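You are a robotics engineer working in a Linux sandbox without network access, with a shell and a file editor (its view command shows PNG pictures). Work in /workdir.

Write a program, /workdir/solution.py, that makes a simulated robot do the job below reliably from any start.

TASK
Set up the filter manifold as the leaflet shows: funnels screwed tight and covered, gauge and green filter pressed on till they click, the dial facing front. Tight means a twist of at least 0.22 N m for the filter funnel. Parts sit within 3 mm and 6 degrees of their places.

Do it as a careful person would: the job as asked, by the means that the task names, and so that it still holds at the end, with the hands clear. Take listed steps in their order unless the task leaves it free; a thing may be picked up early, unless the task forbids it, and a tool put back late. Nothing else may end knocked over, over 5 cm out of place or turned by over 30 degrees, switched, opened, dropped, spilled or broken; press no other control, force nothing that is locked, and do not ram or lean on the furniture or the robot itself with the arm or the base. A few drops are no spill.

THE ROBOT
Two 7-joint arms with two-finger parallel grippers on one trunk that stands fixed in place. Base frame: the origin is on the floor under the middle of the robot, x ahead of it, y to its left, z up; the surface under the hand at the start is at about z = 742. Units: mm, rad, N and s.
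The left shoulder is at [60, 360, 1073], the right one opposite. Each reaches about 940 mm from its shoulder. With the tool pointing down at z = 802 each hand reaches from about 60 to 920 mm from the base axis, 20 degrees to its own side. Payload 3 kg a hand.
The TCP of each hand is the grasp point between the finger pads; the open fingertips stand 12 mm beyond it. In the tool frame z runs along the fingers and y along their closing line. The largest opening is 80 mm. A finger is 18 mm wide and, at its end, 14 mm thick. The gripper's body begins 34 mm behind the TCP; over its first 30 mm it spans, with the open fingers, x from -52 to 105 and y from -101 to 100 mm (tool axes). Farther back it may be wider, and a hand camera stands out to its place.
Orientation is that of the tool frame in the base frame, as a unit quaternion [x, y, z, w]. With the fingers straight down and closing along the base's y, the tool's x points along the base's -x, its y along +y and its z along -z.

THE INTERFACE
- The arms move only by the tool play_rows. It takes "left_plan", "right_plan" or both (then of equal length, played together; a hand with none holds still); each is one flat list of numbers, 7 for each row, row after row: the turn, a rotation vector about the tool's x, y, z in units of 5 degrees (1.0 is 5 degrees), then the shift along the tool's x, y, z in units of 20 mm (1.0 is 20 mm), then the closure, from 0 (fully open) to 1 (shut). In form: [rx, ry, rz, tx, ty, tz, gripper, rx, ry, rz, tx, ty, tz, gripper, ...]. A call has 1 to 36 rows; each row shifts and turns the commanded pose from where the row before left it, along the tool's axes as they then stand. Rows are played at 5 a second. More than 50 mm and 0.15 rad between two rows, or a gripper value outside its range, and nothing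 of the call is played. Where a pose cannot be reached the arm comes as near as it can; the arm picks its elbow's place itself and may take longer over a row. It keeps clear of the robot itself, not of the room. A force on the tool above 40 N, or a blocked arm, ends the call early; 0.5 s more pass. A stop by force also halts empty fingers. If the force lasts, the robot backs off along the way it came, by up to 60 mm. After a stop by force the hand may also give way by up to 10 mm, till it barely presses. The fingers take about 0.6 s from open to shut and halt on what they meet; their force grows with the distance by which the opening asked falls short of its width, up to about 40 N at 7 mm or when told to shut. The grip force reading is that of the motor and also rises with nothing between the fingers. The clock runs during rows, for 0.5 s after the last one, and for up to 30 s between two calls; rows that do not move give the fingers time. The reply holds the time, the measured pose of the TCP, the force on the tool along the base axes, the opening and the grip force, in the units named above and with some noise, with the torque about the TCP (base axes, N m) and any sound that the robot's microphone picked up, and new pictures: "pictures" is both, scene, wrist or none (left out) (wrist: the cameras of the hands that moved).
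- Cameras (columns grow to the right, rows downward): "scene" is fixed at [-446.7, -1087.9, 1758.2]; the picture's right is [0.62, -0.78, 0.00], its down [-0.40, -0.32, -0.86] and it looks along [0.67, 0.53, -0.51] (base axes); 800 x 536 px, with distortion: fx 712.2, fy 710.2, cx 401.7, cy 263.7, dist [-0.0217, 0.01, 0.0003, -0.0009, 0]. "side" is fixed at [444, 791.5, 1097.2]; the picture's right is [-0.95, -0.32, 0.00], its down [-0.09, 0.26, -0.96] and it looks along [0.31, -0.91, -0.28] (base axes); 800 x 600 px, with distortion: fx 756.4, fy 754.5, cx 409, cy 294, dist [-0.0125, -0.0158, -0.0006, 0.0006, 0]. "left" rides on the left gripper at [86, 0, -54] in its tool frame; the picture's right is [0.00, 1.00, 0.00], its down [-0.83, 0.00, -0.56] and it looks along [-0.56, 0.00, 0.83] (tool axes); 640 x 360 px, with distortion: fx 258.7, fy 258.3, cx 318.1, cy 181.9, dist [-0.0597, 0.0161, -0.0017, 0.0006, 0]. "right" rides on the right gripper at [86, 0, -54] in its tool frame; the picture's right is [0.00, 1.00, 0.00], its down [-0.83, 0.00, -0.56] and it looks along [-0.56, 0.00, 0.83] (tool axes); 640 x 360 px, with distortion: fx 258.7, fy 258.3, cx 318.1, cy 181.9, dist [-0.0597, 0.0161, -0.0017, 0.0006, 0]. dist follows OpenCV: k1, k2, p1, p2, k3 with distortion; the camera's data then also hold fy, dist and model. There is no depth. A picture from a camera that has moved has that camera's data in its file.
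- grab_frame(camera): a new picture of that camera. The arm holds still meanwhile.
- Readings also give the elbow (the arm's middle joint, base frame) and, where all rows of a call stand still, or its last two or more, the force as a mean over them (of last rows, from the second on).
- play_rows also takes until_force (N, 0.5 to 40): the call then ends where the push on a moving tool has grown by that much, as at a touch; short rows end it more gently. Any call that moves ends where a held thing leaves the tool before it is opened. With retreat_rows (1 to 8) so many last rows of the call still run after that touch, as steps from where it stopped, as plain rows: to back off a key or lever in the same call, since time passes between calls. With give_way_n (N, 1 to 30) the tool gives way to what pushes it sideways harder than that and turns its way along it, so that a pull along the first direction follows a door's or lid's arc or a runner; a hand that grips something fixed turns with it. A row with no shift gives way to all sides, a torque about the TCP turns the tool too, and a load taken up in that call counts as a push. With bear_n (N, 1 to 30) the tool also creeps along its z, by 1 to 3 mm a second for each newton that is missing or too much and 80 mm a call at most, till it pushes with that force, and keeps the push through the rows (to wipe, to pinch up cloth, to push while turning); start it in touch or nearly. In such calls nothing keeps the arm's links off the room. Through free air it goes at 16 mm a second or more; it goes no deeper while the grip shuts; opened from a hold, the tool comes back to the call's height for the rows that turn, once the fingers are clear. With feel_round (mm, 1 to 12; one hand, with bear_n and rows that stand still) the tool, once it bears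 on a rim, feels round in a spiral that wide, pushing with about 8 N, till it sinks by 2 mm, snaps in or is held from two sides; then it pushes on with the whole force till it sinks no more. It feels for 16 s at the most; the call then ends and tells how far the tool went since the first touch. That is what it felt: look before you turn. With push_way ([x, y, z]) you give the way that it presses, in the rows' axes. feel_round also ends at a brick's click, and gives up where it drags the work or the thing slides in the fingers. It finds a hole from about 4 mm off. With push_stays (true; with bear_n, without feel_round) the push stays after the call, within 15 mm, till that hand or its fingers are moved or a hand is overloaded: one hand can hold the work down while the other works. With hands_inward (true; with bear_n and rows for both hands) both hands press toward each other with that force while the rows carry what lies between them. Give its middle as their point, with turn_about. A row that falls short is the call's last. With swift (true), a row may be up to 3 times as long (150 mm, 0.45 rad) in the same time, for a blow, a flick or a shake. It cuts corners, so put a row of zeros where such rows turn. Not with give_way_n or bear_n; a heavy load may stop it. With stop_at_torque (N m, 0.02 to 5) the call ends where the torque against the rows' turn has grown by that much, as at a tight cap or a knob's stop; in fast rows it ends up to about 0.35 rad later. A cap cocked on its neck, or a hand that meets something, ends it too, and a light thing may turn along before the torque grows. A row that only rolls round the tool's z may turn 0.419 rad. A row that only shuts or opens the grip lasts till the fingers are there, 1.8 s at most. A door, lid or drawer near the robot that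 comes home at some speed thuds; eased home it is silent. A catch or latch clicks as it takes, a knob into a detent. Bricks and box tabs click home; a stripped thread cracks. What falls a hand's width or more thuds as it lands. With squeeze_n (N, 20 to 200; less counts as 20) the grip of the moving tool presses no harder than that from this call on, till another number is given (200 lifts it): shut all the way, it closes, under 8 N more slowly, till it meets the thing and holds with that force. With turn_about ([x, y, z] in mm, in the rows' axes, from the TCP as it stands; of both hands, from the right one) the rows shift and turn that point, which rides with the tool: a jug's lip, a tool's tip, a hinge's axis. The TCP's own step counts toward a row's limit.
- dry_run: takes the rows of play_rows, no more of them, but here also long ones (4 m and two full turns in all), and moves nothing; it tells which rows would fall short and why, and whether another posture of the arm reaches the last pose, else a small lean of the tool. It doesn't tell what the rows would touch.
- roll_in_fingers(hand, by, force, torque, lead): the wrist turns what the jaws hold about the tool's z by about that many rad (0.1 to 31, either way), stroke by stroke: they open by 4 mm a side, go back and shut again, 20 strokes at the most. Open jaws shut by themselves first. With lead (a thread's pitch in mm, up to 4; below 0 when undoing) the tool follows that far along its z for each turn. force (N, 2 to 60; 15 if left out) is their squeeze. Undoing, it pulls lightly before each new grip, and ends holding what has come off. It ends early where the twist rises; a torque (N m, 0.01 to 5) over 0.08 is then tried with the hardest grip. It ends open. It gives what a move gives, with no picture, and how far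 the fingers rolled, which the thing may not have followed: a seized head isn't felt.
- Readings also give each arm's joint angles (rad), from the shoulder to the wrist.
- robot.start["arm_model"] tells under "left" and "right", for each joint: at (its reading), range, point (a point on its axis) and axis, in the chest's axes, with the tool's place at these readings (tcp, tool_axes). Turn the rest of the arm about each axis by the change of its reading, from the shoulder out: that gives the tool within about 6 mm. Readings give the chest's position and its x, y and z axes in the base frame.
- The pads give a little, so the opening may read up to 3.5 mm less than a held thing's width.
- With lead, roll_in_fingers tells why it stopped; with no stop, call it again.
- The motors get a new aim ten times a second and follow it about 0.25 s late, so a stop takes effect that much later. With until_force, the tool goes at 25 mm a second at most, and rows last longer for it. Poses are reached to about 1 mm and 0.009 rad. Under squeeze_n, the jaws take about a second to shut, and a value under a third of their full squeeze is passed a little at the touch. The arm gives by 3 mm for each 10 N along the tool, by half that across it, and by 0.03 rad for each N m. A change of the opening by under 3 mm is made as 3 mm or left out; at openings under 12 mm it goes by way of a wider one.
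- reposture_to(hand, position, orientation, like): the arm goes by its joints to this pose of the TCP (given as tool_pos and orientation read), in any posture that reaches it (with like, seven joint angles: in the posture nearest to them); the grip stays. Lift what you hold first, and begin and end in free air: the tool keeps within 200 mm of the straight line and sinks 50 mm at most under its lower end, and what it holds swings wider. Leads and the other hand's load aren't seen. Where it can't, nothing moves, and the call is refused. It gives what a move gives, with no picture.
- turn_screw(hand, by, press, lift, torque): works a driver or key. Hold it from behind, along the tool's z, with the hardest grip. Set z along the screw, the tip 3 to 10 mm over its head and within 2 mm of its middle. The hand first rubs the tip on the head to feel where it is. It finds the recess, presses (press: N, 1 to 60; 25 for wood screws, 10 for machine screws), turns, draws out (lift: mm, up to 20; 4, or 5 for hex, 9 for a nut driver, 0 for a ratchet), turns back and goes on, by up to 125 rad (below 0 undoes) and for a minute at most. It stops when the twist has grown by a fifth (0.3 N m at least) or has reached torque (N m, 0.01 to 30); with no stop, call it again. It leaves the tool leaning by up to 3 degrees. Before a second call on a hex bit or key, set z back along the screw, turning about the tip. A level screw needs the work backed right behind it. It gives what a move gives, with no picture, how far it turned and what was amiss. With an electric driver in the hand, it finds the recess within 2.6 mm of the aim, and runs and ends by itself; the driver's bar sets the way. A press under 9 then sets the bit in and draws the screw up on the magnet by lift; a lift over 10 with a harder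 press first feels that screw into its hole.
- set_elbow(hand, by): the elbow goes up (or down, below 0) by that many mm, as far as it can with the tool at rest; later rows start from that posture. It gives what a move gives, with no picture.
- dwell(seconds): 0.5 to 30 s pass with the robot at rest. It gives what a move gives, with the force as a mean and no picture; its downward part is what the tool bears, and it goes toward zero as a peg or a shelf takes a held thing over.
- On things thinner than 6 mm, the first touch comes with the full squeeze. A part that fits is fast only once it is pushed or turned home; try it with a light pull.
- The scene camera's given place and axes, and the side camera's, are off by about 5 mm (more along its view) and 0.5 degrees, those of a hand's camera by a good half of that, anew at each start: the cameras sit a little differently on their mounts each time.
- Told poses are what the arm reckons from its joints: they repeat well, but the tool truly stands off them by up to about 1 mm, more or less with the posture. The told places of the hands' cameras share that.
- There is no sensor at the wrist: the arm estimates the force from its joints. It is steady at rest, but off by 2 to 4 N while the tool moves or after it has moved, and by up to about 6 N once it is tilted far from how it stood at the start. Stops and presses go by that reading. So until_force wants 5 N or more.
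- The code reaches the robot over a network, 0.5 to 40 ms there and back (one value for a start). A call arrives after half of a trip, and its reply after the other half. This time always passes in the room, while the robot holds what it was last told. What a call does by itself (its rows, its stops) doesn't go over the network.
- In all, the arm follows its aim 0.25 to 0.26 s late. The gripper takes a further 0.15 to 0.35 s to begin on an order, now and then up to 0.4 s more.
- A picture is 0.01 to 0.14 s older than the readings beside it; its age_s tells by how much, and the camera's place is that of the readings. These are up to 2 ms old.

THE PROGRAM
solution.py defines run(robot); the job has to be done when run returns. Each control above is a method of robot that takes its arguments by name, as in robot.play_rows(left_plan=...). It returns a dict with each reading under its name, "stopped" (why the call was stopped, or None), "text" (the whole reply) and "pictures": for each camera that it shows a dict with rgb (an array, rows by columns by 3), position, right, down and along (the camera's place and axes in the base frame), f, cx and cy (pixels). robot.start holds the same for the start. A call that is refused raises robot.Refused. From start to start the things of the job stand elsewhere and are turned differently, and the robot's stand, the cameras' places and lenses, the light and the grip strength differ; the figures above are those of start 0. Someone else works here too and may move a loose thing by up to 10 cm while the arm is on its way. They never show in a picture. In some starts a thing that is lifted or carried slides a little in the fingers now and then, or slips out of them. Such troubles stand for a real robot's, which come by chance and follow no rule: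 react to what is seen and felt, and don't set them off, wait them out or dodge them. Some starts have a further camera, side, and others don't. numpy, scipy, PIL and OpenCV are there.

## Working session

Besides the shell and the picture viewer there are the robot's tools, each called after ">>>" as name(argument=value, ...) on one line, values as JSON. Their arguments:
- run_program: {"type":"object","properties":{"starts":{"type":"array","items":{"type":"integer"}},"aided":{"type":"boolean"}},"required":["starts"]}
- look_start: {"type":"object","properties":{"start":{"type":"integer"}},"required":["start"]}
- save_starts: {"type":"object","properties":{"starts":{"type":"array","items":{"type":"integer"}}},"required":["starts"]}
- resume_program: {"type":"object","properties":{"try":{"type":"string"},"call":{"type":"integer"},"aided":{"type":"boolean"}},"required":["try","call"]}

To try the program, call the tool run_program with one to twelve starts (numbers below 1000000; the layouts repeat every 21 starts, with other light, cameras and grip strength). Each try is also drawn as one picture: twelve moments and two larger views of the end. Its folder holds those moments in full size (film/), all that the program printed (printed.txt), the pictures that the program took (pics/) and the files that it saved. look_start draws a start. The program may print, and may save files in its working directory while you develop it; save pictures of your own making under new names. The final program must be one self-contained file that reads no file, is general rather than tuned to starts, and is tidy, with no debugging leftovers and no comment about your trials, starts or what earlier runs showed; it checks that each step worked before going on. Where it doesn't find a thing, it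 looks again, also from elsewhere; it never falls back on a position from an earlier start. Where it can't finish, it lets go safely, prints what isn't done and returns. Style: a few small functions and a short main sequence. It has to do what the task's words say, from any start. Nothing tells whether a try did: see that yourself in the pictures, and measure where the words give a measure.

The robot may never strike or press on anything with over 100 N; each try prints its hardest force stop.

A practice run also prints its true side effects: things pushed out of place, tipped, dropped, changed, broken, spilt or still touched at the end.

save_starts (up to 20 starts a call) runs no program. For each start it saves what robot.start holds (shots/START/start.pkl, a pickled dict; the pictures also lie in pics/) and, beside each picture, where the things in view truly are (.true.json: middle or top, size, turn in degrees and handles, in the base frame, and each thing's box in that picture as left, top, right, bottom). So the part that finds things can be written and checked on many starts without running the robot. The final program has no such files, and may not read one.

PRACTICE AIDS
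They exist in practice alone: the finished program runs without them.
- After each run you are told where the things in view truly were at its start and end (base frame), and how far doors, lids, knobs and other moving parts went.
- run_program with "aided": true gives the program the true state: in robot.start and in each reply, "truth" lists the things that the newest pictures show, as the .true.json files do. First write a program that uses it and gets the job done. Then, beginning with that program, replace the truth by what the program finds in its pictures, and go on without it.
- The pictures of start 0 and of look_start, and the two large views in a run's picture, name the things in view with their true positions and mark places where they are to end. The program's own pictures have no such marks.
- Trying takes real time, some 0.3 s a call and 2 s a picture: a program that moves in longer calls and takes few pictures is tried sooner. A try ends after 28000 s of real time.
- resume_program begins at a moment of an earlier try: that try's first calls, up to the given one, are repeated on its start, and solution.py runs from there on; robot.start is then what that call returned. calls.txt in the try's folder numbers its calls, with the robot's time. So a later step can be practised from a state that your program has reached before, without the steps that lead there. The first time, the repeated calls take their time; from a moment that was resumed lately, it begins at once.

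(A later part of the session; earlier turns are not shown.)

View /workdir/dev/ends037.png

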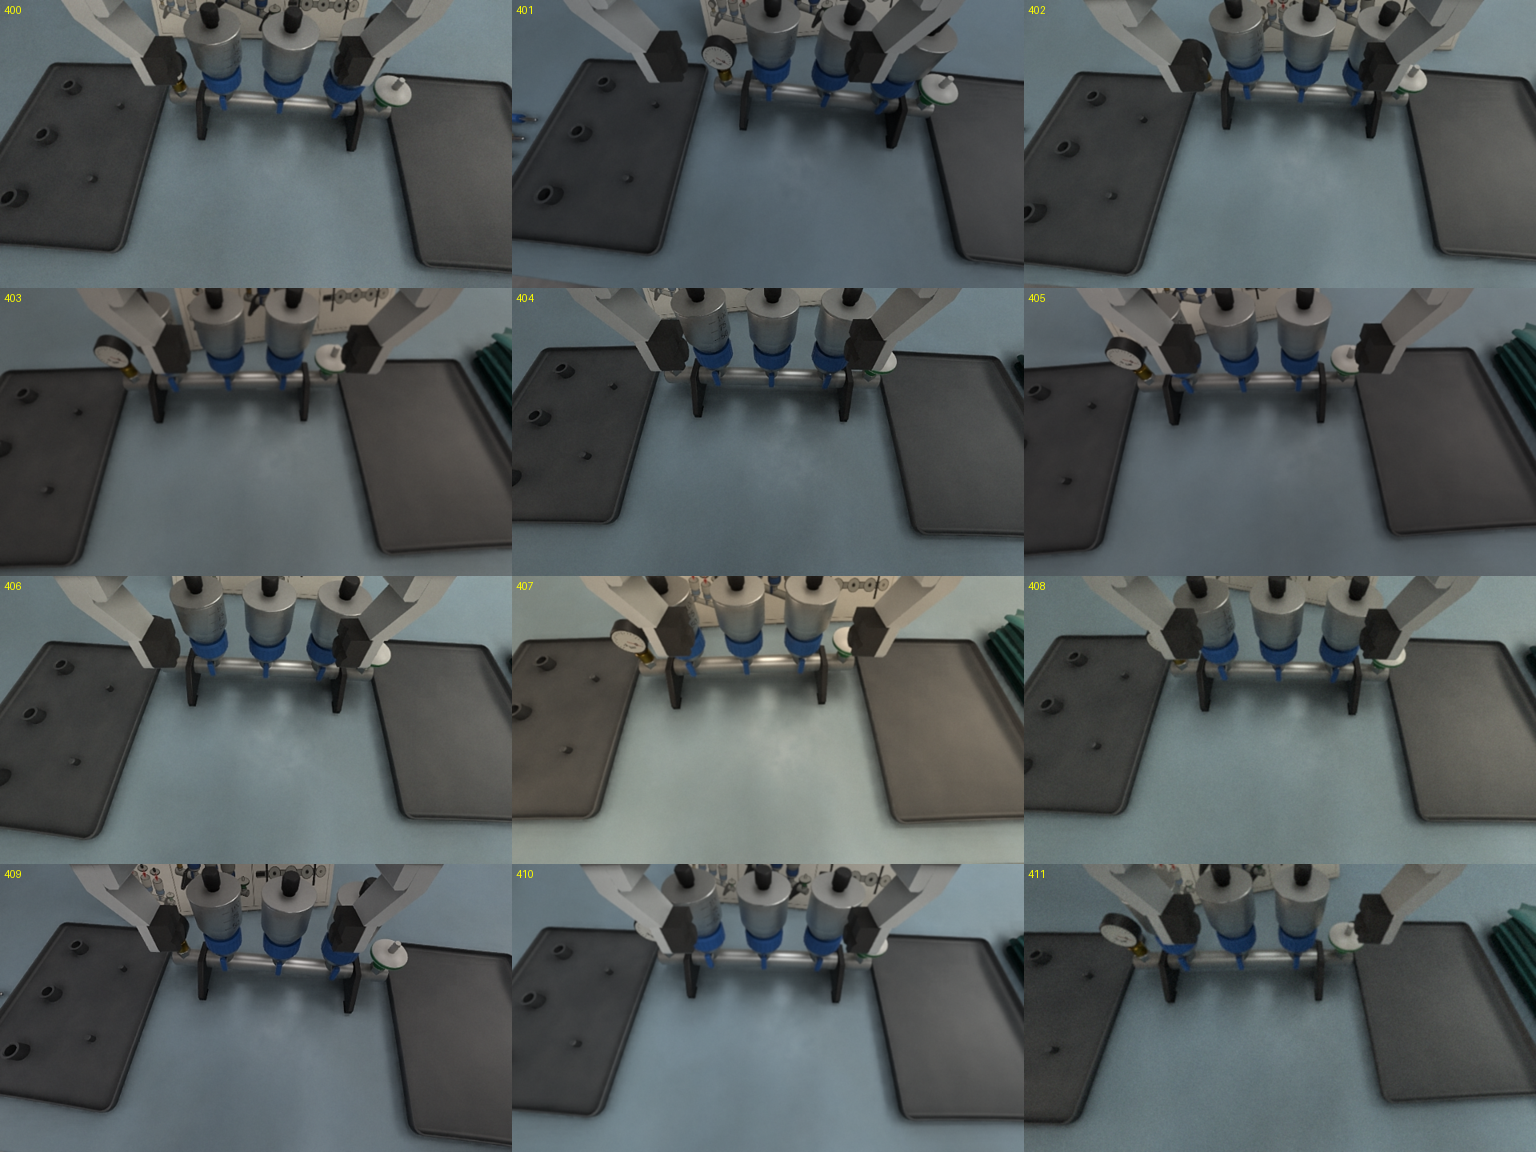

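View /workdir/runs/037_start401/film.png

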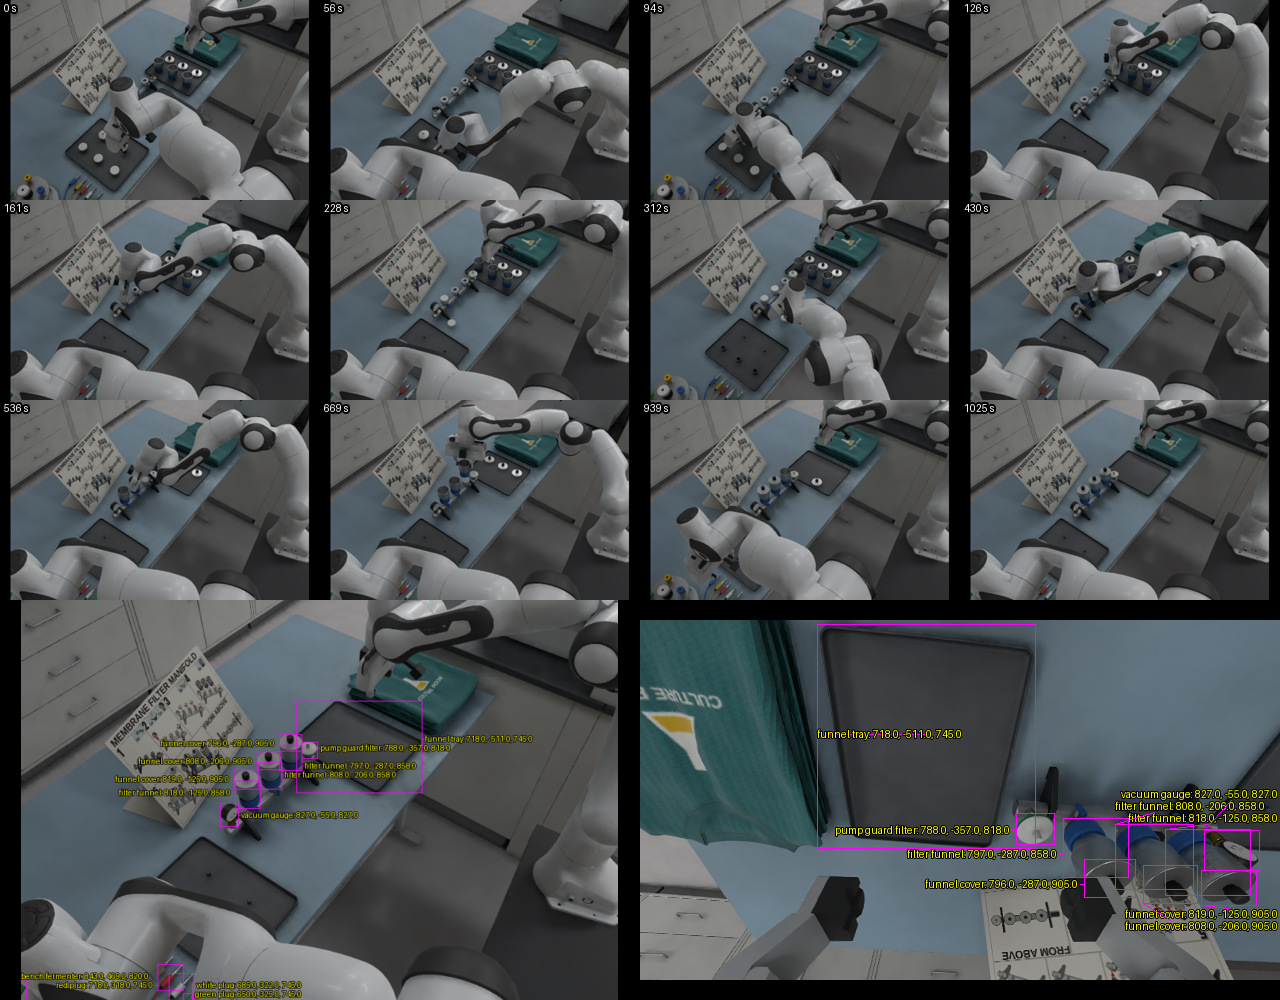

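>>> run_program(starts=[412,413,414,415,416,417,418,419,420,421,422,423])

```text
start 412: the program ran to its end; ended at 924 s after 343 calls; force stops 0; side effects: none; picture: runs/038_start412/film.png
truly, at the start (base frame, mm): membrane support middle [629.0, 275.0, 763.0], turned -90.0 degrees; funnel cover middle [650.0, -466.0, 763.0], turned -89.0 degrees; membrane support middle [729.0, 276.0, 763.0], turned -90.0 degrees; funnel cover middle [750.0, -464.0, 763.0], turned -89.0 degrees; membrane support middle [829.0, 276.0, 763.0], turned -90.0 degrees; funnel cover middle [850.0, -461.0, 763.0], turned -89.0 degrees; filter funnel middle [647.0, -356.0, 789.0], turned -89.0 degrees; filter funnel middle [747.0, -354.0, 789.0], turned -89.0 degrees; filter funnel middle [847.0, -351.0, 789.0], turned -89.0 degrees; vacuum gauge middle [665.0, 170.0, 782.0], turned -90.0 degrees; pump guard filter middle [795.0, 171.0, 773.0], turned -90.0 degrees; membrane tray middle [730.0, 221.0, 755.0], turned -90.0 degrees; green plug middle [596.0, 414.0, 752.0], turned 1.0 degrees; white plug middle [631.0, 415.0, 752.0], turned 1.0 degrees; red plug middle [664.0, 415.0, 752.0], turned 1.0 degrees; yellow plug middle [695.0, 416.0, 752.0], turned 1.0 degrees
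truly, at the end (base frame, mm): membrane support middle [816.0, -11.0, 832.0], turned -93.0 degrees; funnel cover middle [817.0, -11.0, 912.0], turned -59.0 degrees; membrane support middle [816.0, -94.0, 832.0], turned -94.0 degrees; funnel cover middle [818.0, -93.0, 912.0], turned -73.0 degrees; membrane support middle [817.0, -175.0, 832.0], turned -94.0 degrees; funnel cover middle [819.0, -175.0, 912.0], turned -76.0 degrees; filter funnel middle [816.0, -11.0, 865.0], turned -31.0 degrees; filter funnel middle [817.0, -93.0, 865.0], turned 0.0 degrees; filter funnel middle [818.0, -175.0, 865.0], turned 33.0 degrees; vacuum gauge middle [816.0, 59.0, 835.0], turned -90.0 degrees; pump guard filter middle [819.0, -245.0, 825.0], turned -56.0 degrees; white plug middle [631.0, 415.0, 752.0], turned 1.0 degrees; red plug middle [664.0, 415.0, 752.0], turned 1.0 degrees; bench fermenter middle [769.0, 580.0, 827.0], turned -89.0 degrees; green plug middle [596.0, 414.0, 752.0], turned 1.0 degrees; yellow plug middle [695.0, 416.0, 752.0], turned 1.0 degrees
Looking again: the funnel cover is not where it was.

start 413: the program ran to its end; ended at 884 s after 328 calls; force stops 0; side effects: none; picture: runs/038_start413/film.png
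truly, at the start (base frame, mm): membrane support middle [658.0, 236.0, 764.0], turned -93.0 degrees; funnel cover middle [591.0, -501.0, 765.0], turned -94.0 degrees; membrane support middle [758.0, 231.0, 764.0], turned -93.0 degrees; funnel cover middle [691.0, -508.0, 765.0], turned -94.0 degrees; membrane support middle [857.0, 225.0, 764.0], turned -93.0 degrees; funnel cover middle [790.0, -514.0, 765.0], turned -94.0 degrees; filter funnel middle [598.0, -391.0, 790.0], turned -94.0 degrees; filter funnel middle [698.0, -398.0, 790.0], turned -94.0 degrees; filter funnel middle [798.0, -405.0, 790.0], turned -94.0 degrees; vacuum gauge middle [687.0, 129.0, 784.0], turned -93.0 degrees; pump guard filter middle [817.0, 122.0, 774.0], turned -93.0 degrees; green plug middle [624.0, 381.0, 754.0], turned -3.0 degrees; white plug middle [659.0, 379.0, 754.0], turned -3.0 degrees; red plug middle [692.0, 377.0, 754.0], turned -3.0 degrees; filter manifold middle [811.0, -141.0, 791.0], turned -93.0 degrees; membrane tray middle [754.0, 176.0, 757.0], turned -93.0 degrees
truly, at the end (base frame, mm): membrane support middle [816.0, -59.0, 833.0], turned -107.0 degrees; funnel cover middle [810.0, -141.0, 914.0], turned -83.0 degrees; membrane support middle [809.0, -141.0, 833.0], turned -108.0 degrees; funnel cover middle [804.0, -223.0, 914.0], turned -28.0 degrees; membrane support middle [803.0, -223.0, 833.0], turned -113.0 degrees; funnel cover middle [816.0, -59.0, 914.0], turned -78.0 degrees; filter funnel middle [815.0, -60.0, 866.0], turned -35.0 degrees; filter funnel middle [810.0, -141.0, 866.0], turned 5.0 degrees; filter funnel middle [804.0, -223.0, 866.0], turned -6.0 degrees; vacuum gauge middle [820.0, 10.0, 836.0], turned -94.0 degrees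; pump guard filter middle [799.0, -293.0, 826.0], turned -58.0 degrees; bench fermenter middle [809.0, 533.0, 829.0], turned -93.0 degrees; green plug middle [624.0, 381.0, 754.0], turned -3.0 degrees; funnel tray middle [694.0, -453.0, 753.0], turned -94.0 degrees; white plug middle [659.0, 379.0, 754.0], turned -3.0 degrees; red plug middle [692.0, 377.0, 754.0], turned -3.0 degrees
Looking again: the funnel cover slipped out of the fingers.

start 414: the program ran to its end; ended at 916 s after 359 calls; force stops 0; side effects: none; picture: runs/038_start414/film.png
truly, at the start (base frame, mm): membrane support middle [647.0, 302.0, 767.0], turned -88.0 degrees; funnel cover middle [669.0, -455.0, 767.0], turned -88.0 degrees; membrane support middle [747.0, 306.0, 767.0], turned -88.0 degrees; funnel cover middle [769.0, -451.0, 767.0], turned -88.0 degrees; membrane support middle [847.0, 310.0, 767.0], turned -88.0 degrees; funnel cover middle [869.0, -448.0, 767.0], turned -88.0 degrees; filter funnel middle [665.0, -345.0, 793.0], turned -88.0 degrees; filter funnel middle [765.0, -341.0, 793.0], turned -88.0 degrees; filter funnel middle [865.0, -338.0, 793.0], turned -88.0 degrees; vacuum gauge middle [686.0, 199.0, 786.0], turned -88.0 degrees; pump guard filter middle [816.0, 204.0, 777.0], turned -88.0 degrees; filter manifold middle [833.0, -72.0, 794.0], turned -87.0 degrees; funnel tray middle [767.0, -396.0, 756.0], turned -88.0 degrees; green plug middle [590.0, 426.0, 756.0], turned 3.0 degrees; white plug middle [625.0, 428.0, 756.0], turned 3.0 degrees; red plug middle [658.0, 430.0, 756.0], turned 3.0 degrees
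truly, at the end (base frame, mm): membrane support middle [827.0, 7.0, 836.0], turned -139.0 degrees; funnel cover middle [826.0, 8.0, 916.0], turned -60.0 degrees; membrane support middle [834.0, -156.0, 836.0], turned -125.0 degrees; funnel cover middle [831.0, -74.0, 916.0], turned -70.0 degrees; membrane support middle [830.0, -74.0, 836.0], turned -90.0 degrees; funnel cover middle [835.0, -156.0, 916.0], turned -75.0 degrees; filter funnel middle [827.0, 8.0, 869.0], turned -26.0 degrees; filter funnel middle [831.0, -74.0, 869.0], turned -13.0 degrees; filter funnel middle [834.0, -156.0, 869.0], turned -3.0 degrees; vacuum gauge middle [824.0, 77.0, 838.0], turned -87.0 degrees; pump guard filter middle [838.0, -226.0, 829.0], turned -50.0 degrees; white plug middle [625.0, 428.0, 756.0], turned 3.0 degrees; red plug middle [658.0, 430.0, 756.0], turned 3.0 degrees; yellow plug middle [689.0, 431.0, 756.0], turned 3.0 degrees; green plug middle [590.0, 426.0, 756.0], turned 3.0 degrees; bench fermenter middle [758.0, 598.0, 831.0], turned -87.0 degrees
Looking again: the filter funnel is not where it was.

start 415: the program ran to its end; ended at 893 s after 335 calls; force stops 0; side effects: none; picture: runs/038_start415/film.png
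truly, at the start (base frame, mm): membrane support middle [611.0, 296.0, 753.0], turned -93.0 degrees; funnel cover middle [663.0, -459.0, 754.0], turned -89.0 degrees; membrane support middle [711.0, 291.0, 753.0], turned -93.0 degrees; funnel cover middle [763.0, -456.0, 754.0], turned -89.0 degrees; membrane support middle [811.0, 286.0, 753.0], turned -93.0 degrees; funnel cover middle [863.0, -454.0, 754.0], turned -89.0 degrees; filter funnel middle [661.0, -349.0, 779.0], turned -89.0 degrees; filter funnel middle [761.0, -347.0, 779.0], turned -89.0 degrees; filter funnel middle [861.0, -344.0, 779.0], turned -89.0 degrees; vacuum gauge middle [641.0, 189.0, 773.0], turned -93.0 degrees; pump guard filter middle [771.0, 183.0, 763.0], turned -93.0 degrees; membrane tray middle [709.0, 236.0, 746.0], turned -93.0 degrees; green plug middle [588.0, 420.0, 743.0], turned 1.0 degrees; white plug middle [623.0, 421.0, 743.0], turned 1.0 degrees; red plug middle [656.0, 421.0, 743.0], turned 1.0 degrees; yellow plug middle [687.0, 422.0, 743.0], turned 1.0 degrees
truly, at the end (base frame, mm): membrane support middle [813.0, -6.0, 822.0], turned -136.0 degrees; funnel cover middle [813.0, -5.0, 903.0], turned -65.0 degrees; membrane support middle [813.0, -87.0, 822.0], turned -57.0 degrees; funnel cover middle [815.0, -87.0, 903.0], turned -73.0 degrees; membrane support middle [815.0, -169.0, 822.0], turned -62.0 degrees; funnel cover middle [816.0, -169.0, 903.0], turned -78.0 degrees; filter funnel middle [813.0, -5.0, 855.0], turned -26.0 degrees; filter funnel middle [814.0, -87.0, 855.0], turned 0.0 degrees; filter funnel middle [815.0, -169.0, 855.0], turned 9.0 degrees; vacuum gauge middle [812.0, 65.0, 825.0], turned -89.0 degrees; pump guard filter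 middle [816.0, -239.0, 815.0], turned -77.0 degrees; red plug middle [656.0, 421.0, 743.0], turned 1.0 degrees; white plug middle [623.0, 421.0, 743.0], turned 1.0 degrees; bench fermenter middle [760.0, 587.0, 818.0], turned -89.0 degrees; yellow plug middle [687.0, 422.0, 743.0], turned 1.0 degrees; green plug middle [588.0, 420.0, 743.0], turned 1.0 degrees
Looking again: the green filter is not where it was.

start 416: the program ran to its end; ended at 844 s after 324 calls; force stops 0; side effects: none; picture: runs/038_start416/film.png
truly, at the start (base frame, mm): membrane support middle [632.0, 292.0, 751.0], turned -89.0 degrees; funnel cover middle [648.0, -453.0, 751.0], turned -90.0 degrees; membrane support middle [732.0, 294.0, 751.0], turned -89.0 degrees; funnel cover middle [748.0, -452.0, 751.0], turned -90.0 degrees; membrane support middle [832.0, 296.0, 751.0], turned -89.0 degrees; funnel cover middle [848.0, -452.0, 751.0], turned -90.0 degrees; filter funnel middle [648.0, -343.0, 777.0], turned -90.0 degrees; filter funnel middle [748.0, -342.0, 777.0], turned -90.0 degrees; filter funnel middle [848.0, -342.0, 777.0], turned -90.0 degrees; vacuum gauge middle [669.0, 188.0, 770.0], turned -89.0 degrees; pump guard filter middle [799.0, 190.0, 761.0], turned -89.0 degrees; green plug middle [589.0, 427.0, 740.0], turned 0.0 degrees; white plug middle [625.0, 427.0, 740.0], turned 0.0 degrees; membrane tray middle [733.0, 239.0, 743.0], turned -89.0 degrees; red plug middle [658.0, 427.0, 740.0], turned 0.0 degrees; yellow plug middle [688.0, 427.0, 740.0], turned 0.0 degrees
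truly, at the end (base frame, mm): membrane support middle [807.0, 0.0, 820.0], turned -130.0 degrees; funnel cover middle [808.0, 0.0, 900.0], turned -71.0 degrees; membrane support middle [805.0, -82.0, 820.0], turned -85.0 degrees; funnel cover middle [806.0, -82.0, 900.0], turned -76.0 degrees; membrane support middle [804.0, -164.0, 820.0], turned -115.0 degrees; funnel cover middle [804.0, -163.0, 900.0], turned -76.0 degrees; filter funnel middle [807.0, 0.0, 853.0], turned -28.0 degrees; filter funnel middle [806.0, -82.0, 853.0], turned 1.0 degrees; filter funnel middle [804.0, -164.0, 853.0], turned 13.0 degrees; vacuum gauge middle [808.0, 70.0, 822.0], turned -91.0 degrees; pump guard filter middle [803.0, -234.0, 813.0], turned -55.0 degrees; white plug middle [625.0, 427.0, 740.0], turned 0.0 degrees; red plug middle [658.0, 427.0, 740.0], turned 0.0 degrees; yellow plug middle [688.0, 427.0, 740.0], turned 0.0 degrees; green plug middle [589.0, 427.0, 740.0], turned 0.0 degrees; bench fermenter middle [765.0, 591.0, 815.0], turned -90.0 degrees

start 417: the program ran to its end; ended at 885 s after 339 calls; force stops 0; side effects: none; picture: runs/038_start417/film.png
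truly, at the start (base frame, mm): membrane support middle [637.0, 272.0, 751.0], turned -93.0 degrees; funnel cover middle [635.0, -482.0, 752.0], turned -92.0 degrees; membrane support middle [737.0, 267.0, 751.0], turned -93.0 degrees; funnel cover middle [735.0, -485.0, 752.0], turned -92.0 degrees; membrane support middle [837.0, 262.0, 751.0], turned -93.0 degrees; funnel cover middle [835.0, -488.0, 752.0], turned -92.0 degrees; filter funnel middle [638.0, -372.0, 777.0], turned -92.0 degrees; filter funnel middle [738.0, -375.0, 777.0], turned -92.0 degrees; filter funnel middle [838.0, -378.0, 777.0], turned -92.0 degrees; vacuum gauge middle [666.0, 166.0, 771.0], turned -93.0 degrees; pump guard filter middle [796.0, 159.0, 761.0], turned -93.0 degrees; green plug middle [607.0, 400.0, 741.0], turned -2.0 degrees; white plug middle [642.0, 399.0, 741.0], turned -2.0 degrees; red plug middle [675.0, 397.0, 741.0], turned -2.0 degrees; membrane tray middle [734.0, 212.0, 744.0], turned -93.0 degrees; filter manifold middle [806.0, -117.0, 778.0], turned -92.0 degrees
truly, at the end (base frame, mm): membrane support middle [811.0, -36.0, 820.0], turned -96.0 degrees; funnel cover middle [807.0, -117.0, 901.0], turned -75.0 degrees; membrane support middle [806.0, -117.0, 820.0], turned -76.0 degrees; funnel cover middle [811.0, -35.0, 901.0], turned -74.0 degrees; membrane support middle [803.0, -199.0, 820.0], turned -96.0 degrees; funnel cover middle [803.0, -198.0, 901.0], turned -79.0 degrees; filter funnel middle [810.0, -35.0, 853.0], turned -33.0 degrees; filter funnel middle [807.0, -117.0, 853.0], turned 9.0 degrees; filter funnel middle [803.0, -199.0, 853.0], turned 9.0 degrees; vacuum gauge middle [814.0, 35.0, 823.0], turned -93.0 degrees; pump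 guard filter middle [800.0, -269.0, 813.0], turned -66.0 degrees; bench fermenter middle [788.0, 557.0, 816.0], turned -92.0 degrees; white plug middle [642.0, 399.0, 741.0], turned -2.0 degrees; green plug middle [607.0, 400.0, 741.0], turned -2.0 degrees; red plug middle [675.0, 397.0, 741.0], turned -2.0 degrees; yellow plug middle [706.0, 396.0, 741.0], turned -2.0 degrees

start 418: the program ran to its end; ended at 848 s after 328 calls; force stops 0; side effects: none; picture: runs/038_start418/film.png
truly, at the start (base frame, mm): membrane support middle [645.0, 291.0, 767.0], turned -92.0 degrees; funnel cover middle [663.0, -466.0, 768.0], turned -89.0 degrees; membrane support middle [744.0, 289.0, 767.0], turned -92.0 degrees; funnel cover middle [763.0, -464.0, 768.0], turned -89.0 degrees; membrane support middle [844.0, 286.0, 767.0], turned -92.0 degrees; funnel cover middle [863.0, -463.0, 768.0], turned -89.0 degrees; filter funnel middle [661.0, -356.0, 793.0], turned -89.0 degrees; filter funnel middle [761.0, -354.0, 793.0], turned -89.0 degrees; filter funnel middle [861.0, -353.0, 793.0], turned -89.0 degrees; vacuum gauge middle [677.0, 186.0, 787.0], turned -92.0 degrees; pump guard filter middle [807.0, 182.0, 777.0], turned -92.0 degrees; filter manifold middle [818.0, -94.0, 794.0], turned -89.0 degrees; membrane tray middle [743.0, 234.0, 760.0], turned -92.0 degrees; green plug middle [596.0, 414.0, 757.0], turned 1.0 degrees; white plug middle [631.0, 414.0, 757.0], turned 1.0 degrees; red plug middle [664.0, 414.0, 757.0], turned 1.0 degrees
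truly, at the end (base frame, mm): membrane support middle [817.0, -13.0, 836.0], turned -147.0 degrees; funnel cover middle [818.0, -13.0, 917.0], turned -69.0 degrees; membrane support middle [816.0, -95.0, 836.0], turned -107.0 degrees; funnel cover middle [818.0, -95.0, 917.0], turned -74.0 degrees; membrane support middle [817.0, -177.0, 836.0], turned -96.0 degrees; funnel cover middle [818.0, -177.0, 917.0], turned -79.0 degrees; filter funnel middle [817.0, -13.0, 869.0], turned -27.0 degrees; filter funnel middle [817.0, -95.0, 869.0], turned -4.0 degrees; filter funnel middle [817.0, -177.0, 869.0], turned 10.0 degrees; vacuum gauge middle [817.0, 57.0, 839.0], turned -90.0 degrees; pump guard filter middle [817.0, -247.0, 830.0], turned -57.0 degrees; white plug middle [631.0, 414.0, 757.0], turned 1.0 degrees; red plug middle [664.0, 414.0, 757.0], turned 1.0 degrees; bench fermenter middle [770.0, 579.0, 832.0], turned -89.0 degrees; green plug middle [596.0, 414.0, 757.0], turned 1.0 degrees; yellow plug middle [695.0, 415.0, 757.0], turned 1.0 degrees

start 419: the program ran to its end; ended at 898 s after 346 calls; force stops 0; side effects: none; picture: runs/038_start419/film.png
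truly, at the start (base frame, mm): membrane support middle [667.0, 272.0, 761.0], turned -91.0 degrees; funnel cover middle [656.0, -468.0, 762.0], turned -91.0 degrees; membrane support middle [767.0, 270.0, 761.0], turned -91.0 degrees; funnel cover middle [756.0, -470.0, 762.0], turned -91.0 degrees; membrane support middle [867.0, 269.0, 761.0], turned -91.0 degrees; funnel cover middle [856.0, -471.0, 762.0], turned -91.0 degrees; filter funnel middle [657.0, -358.0, 787.0], turned -91.0 degrees; filter funnel middle [757.0, -360.0, 787.0], turned -91.0 degrees; filter funnel middle [857.0, -361.0, 787.0], turned -91.0 degrees; vacuum gauge middle [701.0, 166.0, 781.0], turned -91.0 degrees; pump guard filter middle [831.0, 164.0, 771.0], turned -91.0 degrees; green plug middle [613.0, 413.0, 750.0], turned -1.0 degrees; white plug middle [649.0, 412.0, 750.0], turned -1.0 degrees; membrane tray middle [766.0, 215.0, 754.0], turned -91.0 degrees; red plug middle [682.0, 412.0, 750.0], turned -1.0 degrees; yellow plug middle [712.0, 411.0, 750.0], turned -1.0 degrees
truly, at the end (base frame, mm): membrane support middle [826.0, -18.0, 830.0], turned -100.0 degrees; funnel cover middle [826.0, -18.0, 911.0], turned -71.0 degrees; membrane support middle [821.0, -100.0, 830.0], turned -110.0 degrees; funnel cover middle [821.0, -100.0, 911.0], turned -74.0 degrees; membrane support middle [816.0, -181.0, 830.0], turned -100.0 degrees; funnel cover middle [817.0, -182.0, 911.0], turned -79.0 degrees; filter funnel middle [826.0, -18.0, 863.0], turned -34.0 degrees; filter funnel middle [821.0, -100.0, 863.0], turned -10.0 degrees; filter funnel middle [817.0, -182.0, 863.0], turned -2.0 degrees; vacuum gauge middle [830.0, 52.0, 833.0], turned -93.0 degrees; pump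 guard filter middle [813.0, -252.0, 823.0], turned -49.0 degrees; white plug middle [649.0, 412.0, 750.0], turned -1.0 degrees; green plug middle [613.0, 413.0, 750.0], turned -1.0 degrees; red plug middle [682.0, 412.0, 750.0], turned -1.0 degrees; yellow plug middle [712.0, 411.0, 750.0], turned -1.0 degrees; bench fermenter middle [792.0, 573.0, 826.0], turned -91.0 degrees

start 420: the program ran to its end; ended at 932 s after 348 calls; force stops 0; side effects: none; picture: runs/038_start420/film.png
truly, at the start (base frame, mm): membrane support middle [655.0, 263.0, 757.0], turned -91.0 degrees; funnel cover middle [622.0, -488.0, 758.0], turned -95.0 degrees; membrane support middle [755.0, 261.0, 757.0], turned -91.0 degrees; funnel cover middle [721.0, -497.0, 758.0], turned -95.0 degrees; membrane support middle [855.0, 259.0, 757.0], turned -91.0 degrees; funnel cover middle [821.0, -505.0, 758.0], turned -95.0 degrees; filter funnel middle [631.0, -378.0, 783.0], turned -95.0 degrees; filter funnel middle [731.0, -387.0, 783.0], turned -95.0 degrees; filter funnel middle [831.0, -396.0, 783.0], turned -95.0 degrees; vacuum gauge middle [688.0, 158.0, 777.0], turned -91.0 degrees; pump guard filter middle [818.0, 154.0, 767.0], turned -91.0 degrees; membrane tray middle [754.0, 206.0, 750.0], turned -91.0 degrees; green plug middle [633.0, 393.0, 747.0], turned -3.0 degrees; white plug middle [668.0, 391.0, 747.0], turned -3.0 degrees; red plug middle [701.0, 389.0, 747.0], turned -3.0 degrees; yellow plug middle [731.0, 387.0, 747.0], turned -3.0 degrees
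truly, at the end (base frame, mm): membrane support middle [825.0, -47.0, 826.0], turned -80.0 degrees; funnel cover middle [825.0, -47.0, 907.0], turned -79.0 degrees; membrane support middle [820.0, -128.0, 826.0], turned 163.0 degrees; funnel cover middle [816.0, -210.0, 907.0], turned -84.0 degrees; membrane support middle [814.0, -210.0, 826.0], turned -35.0 degrees; funnel cover middle [821.0, -128.0, 907.0], turned -79.0 degrees; filter funnel middle [825.0, -47.0, 859.0], turned -36.0 degrees; filter funnel middle [820.0, -128.0, 859.0], turned -6.0 degrees; filter funnel middle [815.0, -210.0, 859.0], turned -12.0 degrees; vacuum gauge middle [830.0, 23.0, 829.0], turned -94.0 degrees; pump guard filter middle [810.0, -280.0, 820.0], turned -65.0 degrees; green plug middle [633.0, 393.0, 747.0], turned -3.0 degrees; white plug middle [668.0, 391.0, 747.0], turned -3.0 degrees; red plug middle [701.0, 389.0, 747.0], turned -3.0 degrees; bench fermenter middle [817.0, 546.0, 822.0], turned -93.0 degrees; funnel tray middle [726.0, -442.0, 746.0], turned -95.0 degrees
Looking again: the membrane support is not where it was.

start 421: the program ran to its end; ended at 873 s after 332 calls; force stops 0; side effects: none; picture: runs/038_start421/film.png
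truly, at the start (base frame, mm): membrane support middle [649.0, 232.0, 749.0], turned -93.0 degrees; funnel cover middle [611.0, -513.0, 750.0], turned -94.0 degrees; membrane support middle [749.0, 227.0, 749.0], turned -93.0 degrees; funnel cover middle [710.0, -520.0, 750.0], turned -94.0 degrees; membrane support middle [849.0, 221.0, 749.0], turned -93.0 degrees; funnel cover middle [810.0, -527.0, 750.0], turned -94.0 degrees; filter funnel middle [618.0, -403.0, 775.0], turned -94.0 degrees; filter funnel middle [718.0, -410.0, 775.0], turned -94.0 degrees; filter funnel middle [818.0, -417.0, 775.0], turned -94.0 degrees; vacuum gauge middle [678.0, 125.0, 769.0], turned -93.0 degrees; pump guard filter middle [808.0, 118.0, 759.0], turned -93.0 degrees; green plug middle [616.0, 369.0, 739.0], turned -4.0 degrees; white plug middle [651.0, 366.0, 739.0], turned -4.0 degrees; red plug middle [684.0, 364.0, 739.0], turned -4.0 degrees; yellow plug middle [715.0, 362.0, 739.0], turned -4.0 degrees; membrane tray middle [746.0, 172.0, 742.0], turned -93.0 degrees
truly, at the end (base frame, mm): membrane support middle [794.0, -157.0, 818.0], turned -107.0 degrees; funnel cover middle [788.0, -239.0, 899.0], turned -78.0 degrees; membrane support middle [801.0, -76.0, 818.0], turned -83.0 degrees; funnel cover middle [795.0, -157.0, 899.0], turned -84.0 degrees; membrane support middle [787.0, -239.0, 818.0], turned -127.0 degrees; funnel cover middle [800.0, -76.0, 899.0], turned -78.0 degrees; filter funnel middle [801.0, -76.0, 851.0], turned -35.0 degrees; filter funnel middle [794.0, -157.0, 851.0], turned 9.0 degrees; filter funnel middle [788.0, -239.0, 851.0], turned 29.0 degrees; vacuum gauge middle [806.0, -6.0, 821.0], turned -94.0 degrees; pump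 guard filter middle [782.0, -309.0, 811.0], turned -62.0 degrees; bench fermenter middle [803.0, 519.0, 814.0], turned -94.0 degrees; funnel tray middle [714.0, -465.0, 738.0], turned -94.0 degrees; white plug middle [651.0, 366.0, 739.0], turned -4.0 degrees; green plug middle [616.0, 369.0, 739.0], turned -4.0 degrees; red plug middle [684.0, 364.0, 739.0], turned -4.0 degrees

start 422: the program ran to its end; ended at 837 s after 311 calls; force stops 0; side effects: none; picture: runs/038_start422/film.png
truly, at the start (base frame, mm): membrane support middle [653.0, 192.0, 762.0], turned -95.0 degrees; funnel cover middle [613.0, -556.0, 762.0], turned -96.0 degrees; membrane support middle [753.0, 183.0, 762.0], turned -95.0 degrees; funnel cover middle [712.0, -566.0, 762.0], turned -96.0 degrees; membrane support middle [852.0, 174.0, 762.0], turned -95.0 degrees; funnel cover middle [812.0, -577.0, 762.0], turned -96.0 degrees; filter funnel middle [625.0, -446.0, 788.0], turned -96.0 degrees; filter funnel middle [724.0, -457.0, 788.0], turned -96.0 degrees; filter funnel middle [823.0, -467.0, 788.0], turned -96.0 degrees; vacuum gauge middle [679.0, 84.0, 781.0], turned -95.0 degrees; pump guard filter middle [809.0, 73.0, 772.0], turned -95.0 degrees; green plug middle [650.0, 325.0, 751.0], turned -6.0 degrees; white plug middle [685.0, 322.0, 751.0], turned -6.0 degrees; red plug middle [718.0, 318.0, 751.0], turned -6.0 degrees; yellow plug middle [749.0, 315.0, 751.0], turned -6.0 degrees; membrane tray middle [748.0, 128.0, 754.0], turned -95.0 degrees
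truly, at the end (base frame, mm): membrane support middle [821.0, -124.0, 831.0], turned -101.0 degrees; funnel cover middle [821.0, -124.0, 911.0], turned -78.0 degrees; membrane support middle [810.0, -206.0, 831.0], turned -117.0 degrees; funnel cover middle [810.0, -206.0, 911.0], turned -78.0 degrees; membrane support middle [801.0, -287.0, 831.0], turned -112.0 degrees; funnel cover middle [802.0, -287.0, 911.0], turned -82.0 degrees; filter funnel middle [820.0, -124.0, 864.0], turned -40.0 degrees; filter funnel middle [811.0, -206.0, 864.0], turned 6.0 degrees; filter funnel middle [801.0, -287.0, 864.0], turned 4.0 degrees; vacuum gauge middle [829.0, -55.0, 833.0], turned -97.0 degrees; pump guard filter middle [793.0, -356.0, 824.0], turned -73.0 degrees; bench fermenter middle [843.0, 469.0, 826.0], turned -96.0 degrees; funnel tray middle [718.0, -512.0, 751.0], turned -96.0 degrees; green plug middle [650.0, 325.0, 751.0], turned -6.0 degrees; white plug middle [685.0, 322.0, 751.0], turned -6.0 degrees; red plug middle [718.0, 318.0, 751.0], turned -6.0 degrees

start 423: the program ran to its end; ended at 960 s after 350 calls; force stops 0; side effects: none; picture: runs/038_start423/film.png
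truly, at the start (base frame, mm): membrane support middle [631.0, 238.0, 751.0], turned -95.0 degrees; funnel cover middle [627.0, -510.0, 752.0], turned -94.0 degrees; membrane support middle [730.0, 228.0, 751.0], turned -95.0 degrees; funnel cover middle [726.0, -517.0, 752.0], turned -94.0 degrees; membrane support middle [830.0, 219.0, 751.0], turned -95.0 degrees; funnel cover middle [826.0, -524.0, 752.0], turned -94.0 degrees; filter funnel middle [635.0, -400.0, 777.0], turned -94.0 degrees; filter funnel middle [734.0, -407.0, 777.0], turned -94.0 degrees; filter funnel middle [834.0, -415.0, 777.0], turned -94.0 degrees; vacuum gauge middle [656.0, 130.0, 771.0], turned -95.0 degrees; pump guard filter middle [785.0, 118.0, 761.0], turned -95.0 degrees; funnel tray middle [730.0, -462.0, 740.0], turned -94.0 degrees; filter manifold middle [822.0, -151.0, 778.0], turned -93.0 degrees; membrane tray middle [725.0, 174.0, 744.0], turned -95.0 degrees; green plug middle [637.0, 372.0, 741.0], turned -3.0 degrees; white plug middle [673.0, 369.0, 741.0], turned -3.0 degrees
truly, at the end (base frame, mm): membrane support middle [827.0, -70.0, 820.0], turned -104.0 degrees; funnel cover middle [817.0, -232.0, 901.0], turned -80.0 degrees; membrane support middle [816.0, -233.0, 820.0], turned -114.0 degrees; funnel cover middle [822.0, -151.0, 901.0], turned -83.0 degrees; membrane support middle [821.0, -151.0, 820.0], turned -115.0 degrees; funnel cover middle [828.0, -69.0, 901.0], turned -73.0 degrees; filter funnel middle [827.0, -69.0, 853.0], turned -37.0 degrees; filter funnel middle [822.0, -151.0, 853.0], turned -2.0 degrees; filter funnel middle [816.0, -233.0, 853.0], turned 6.0 degrees; vacuum gauge middle [832.0, 1.0, 823.0], turned -94.0 degrees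; pump guard filter middle [812.0, -303.0, 813.0], turned -75.0 degrees; green plug middle [637.0, 372.0, 741.0], turned -3.0 degrees; white plug middle [673.0, 369.0, 741.0], turned -3.0 degrees; bench fermenter middle [823.0, 524.0, 816.0], turned -93.0 degrees; funnel tray middle [730.0, -462.0, 740.0], turned -94.0 degrees; red plug middle [705.0, 367.0, 741.0], turned -3.0 degrees
Looking again: the vacuum gauge slipped out of the fingers.
Looking again: the funnel cover slipped out of the fingers.
```

```bash
cd /workdir && cmp solution.py runs/038_start423/solution.py && cmp solution.py runs/037_start400/solution.py && echo same file; grep -nE "truth|open\(|pickle|json|imwrite|\.save|trace" solution.py; grep -n "print(" solution.py; grep -H "" runs/03[78]_start*/printed.txt | cut -c15-; python3 - <<'E'
import numpy as np, glob
from PIL import Image, ImageDraw
ims=[]
for s in range(412,424):
    f=sorted(glob.glob(f'runs/038_start{s}/pics/*_right.png'))[-1]
    im=Image.open(f).convert('RGB').rotate(180).resize((512,288)); ImageDraw.Draw(im).text((4,4),str(s),fill='yellow'); ims.append(np.array(im))
Image.fromarray(np.vstack([np.hstack(ims[i:i+3]) for i in range(0,12,3)])).save('dev/ends038.png')
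E
```

```text
same file
1217:            print(f'Looking again: {setback}.')
1220:            print(f'Giving up: {reason}.')
1224:        print(f'Not done: the {kind.name} at {y} mm from the middle of the manifold.')
401/printed.txt:Looking again: the membrane support is not where it was.
401/printed.txt:Looking again: the funnel cover slipped out of the fingers.
401/printed.txt:Looking again: the funnel cover slipped out of the fingers.
404/printed.txt:Looking again: the membrane support slipped out of the fingers.
404/printed.txt:Looking again: the membrane support slipped out of the fingers.
406/printed.txt:Looking again: the green filter is not where it was.
407/printed.txt:Looking again: the funnel cover slipped out of the fingers.
408/printed.txt:Looking again: the funnel cover slipped out of the fingers.
412/printed.txt:Looking again: the funnel cover is not where it was.
413/printed.txt:Looking again: the funnel cover slipped out of the fingers.
414/printed.txt:Looking again: the filter funnel is not where it was.
415/printed.txt:Looking again: the green filter is not where it was.
420/printed.txt:Looking again: the membrane support is not where it was.
423/printed.txt:Looking again: the vacuum gauge slipped out of the fingers.
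423/printed.txt:Looking again: the funnel cover slipped out of the fingers.
```

View /workdir/dev/ends038.png

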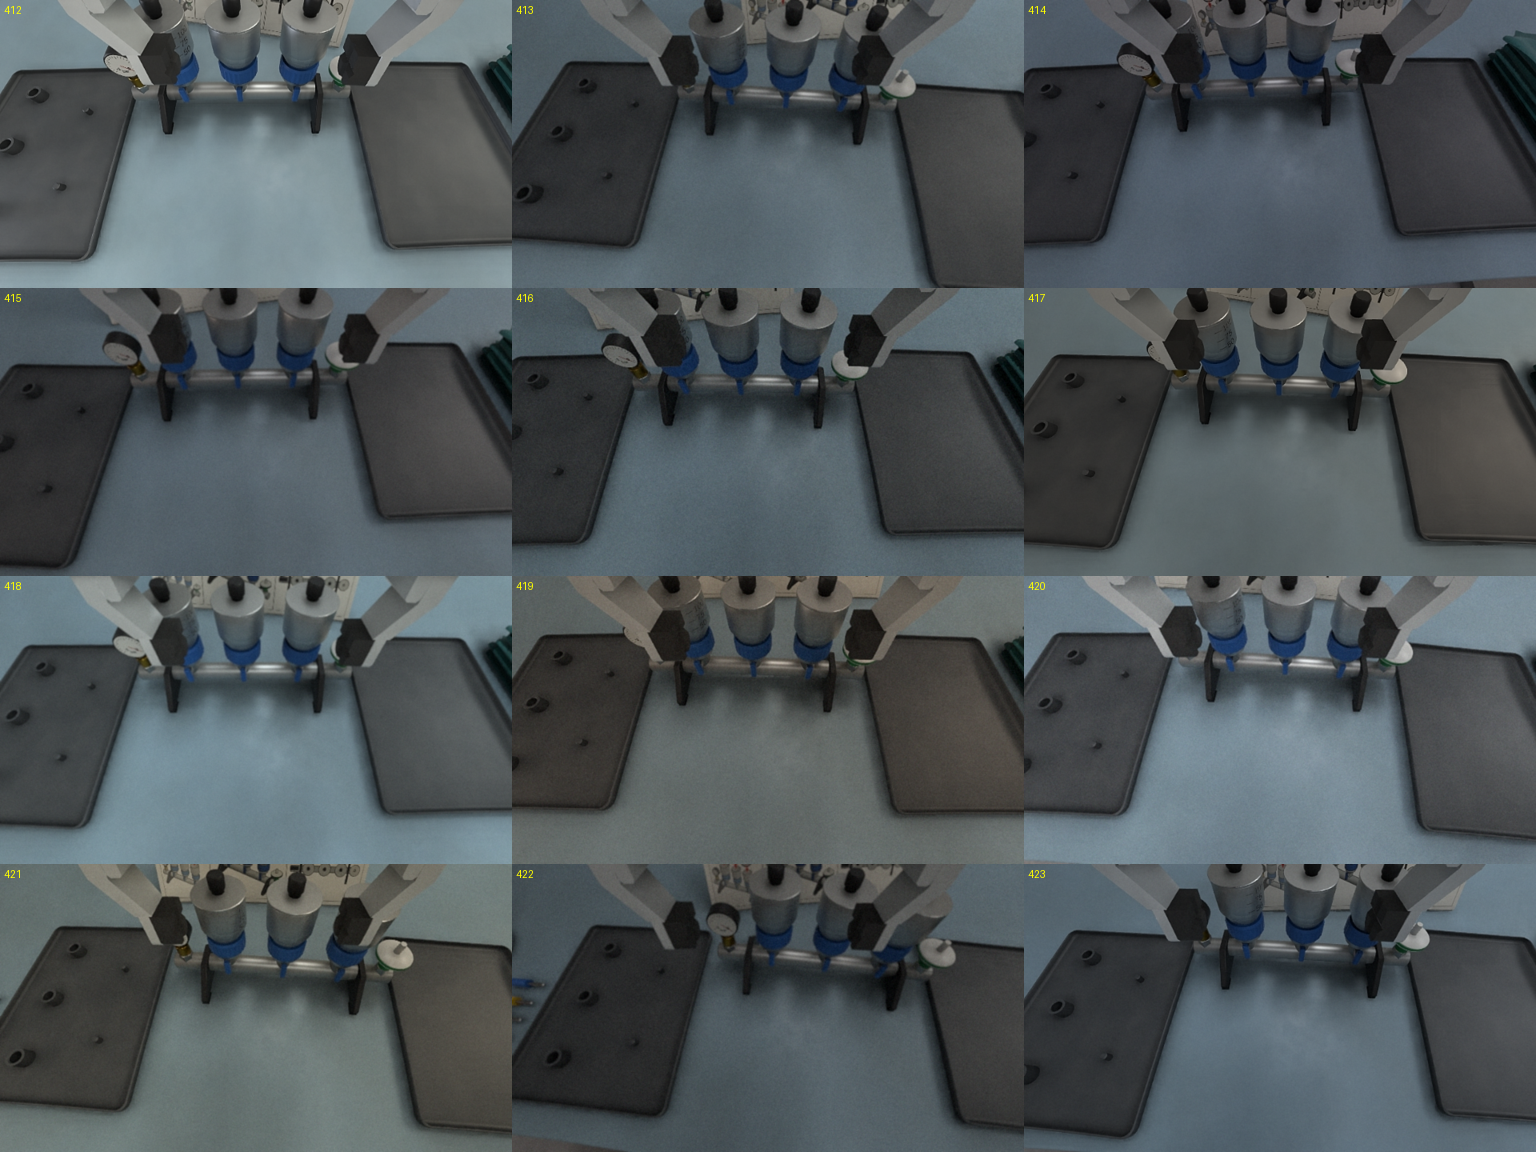

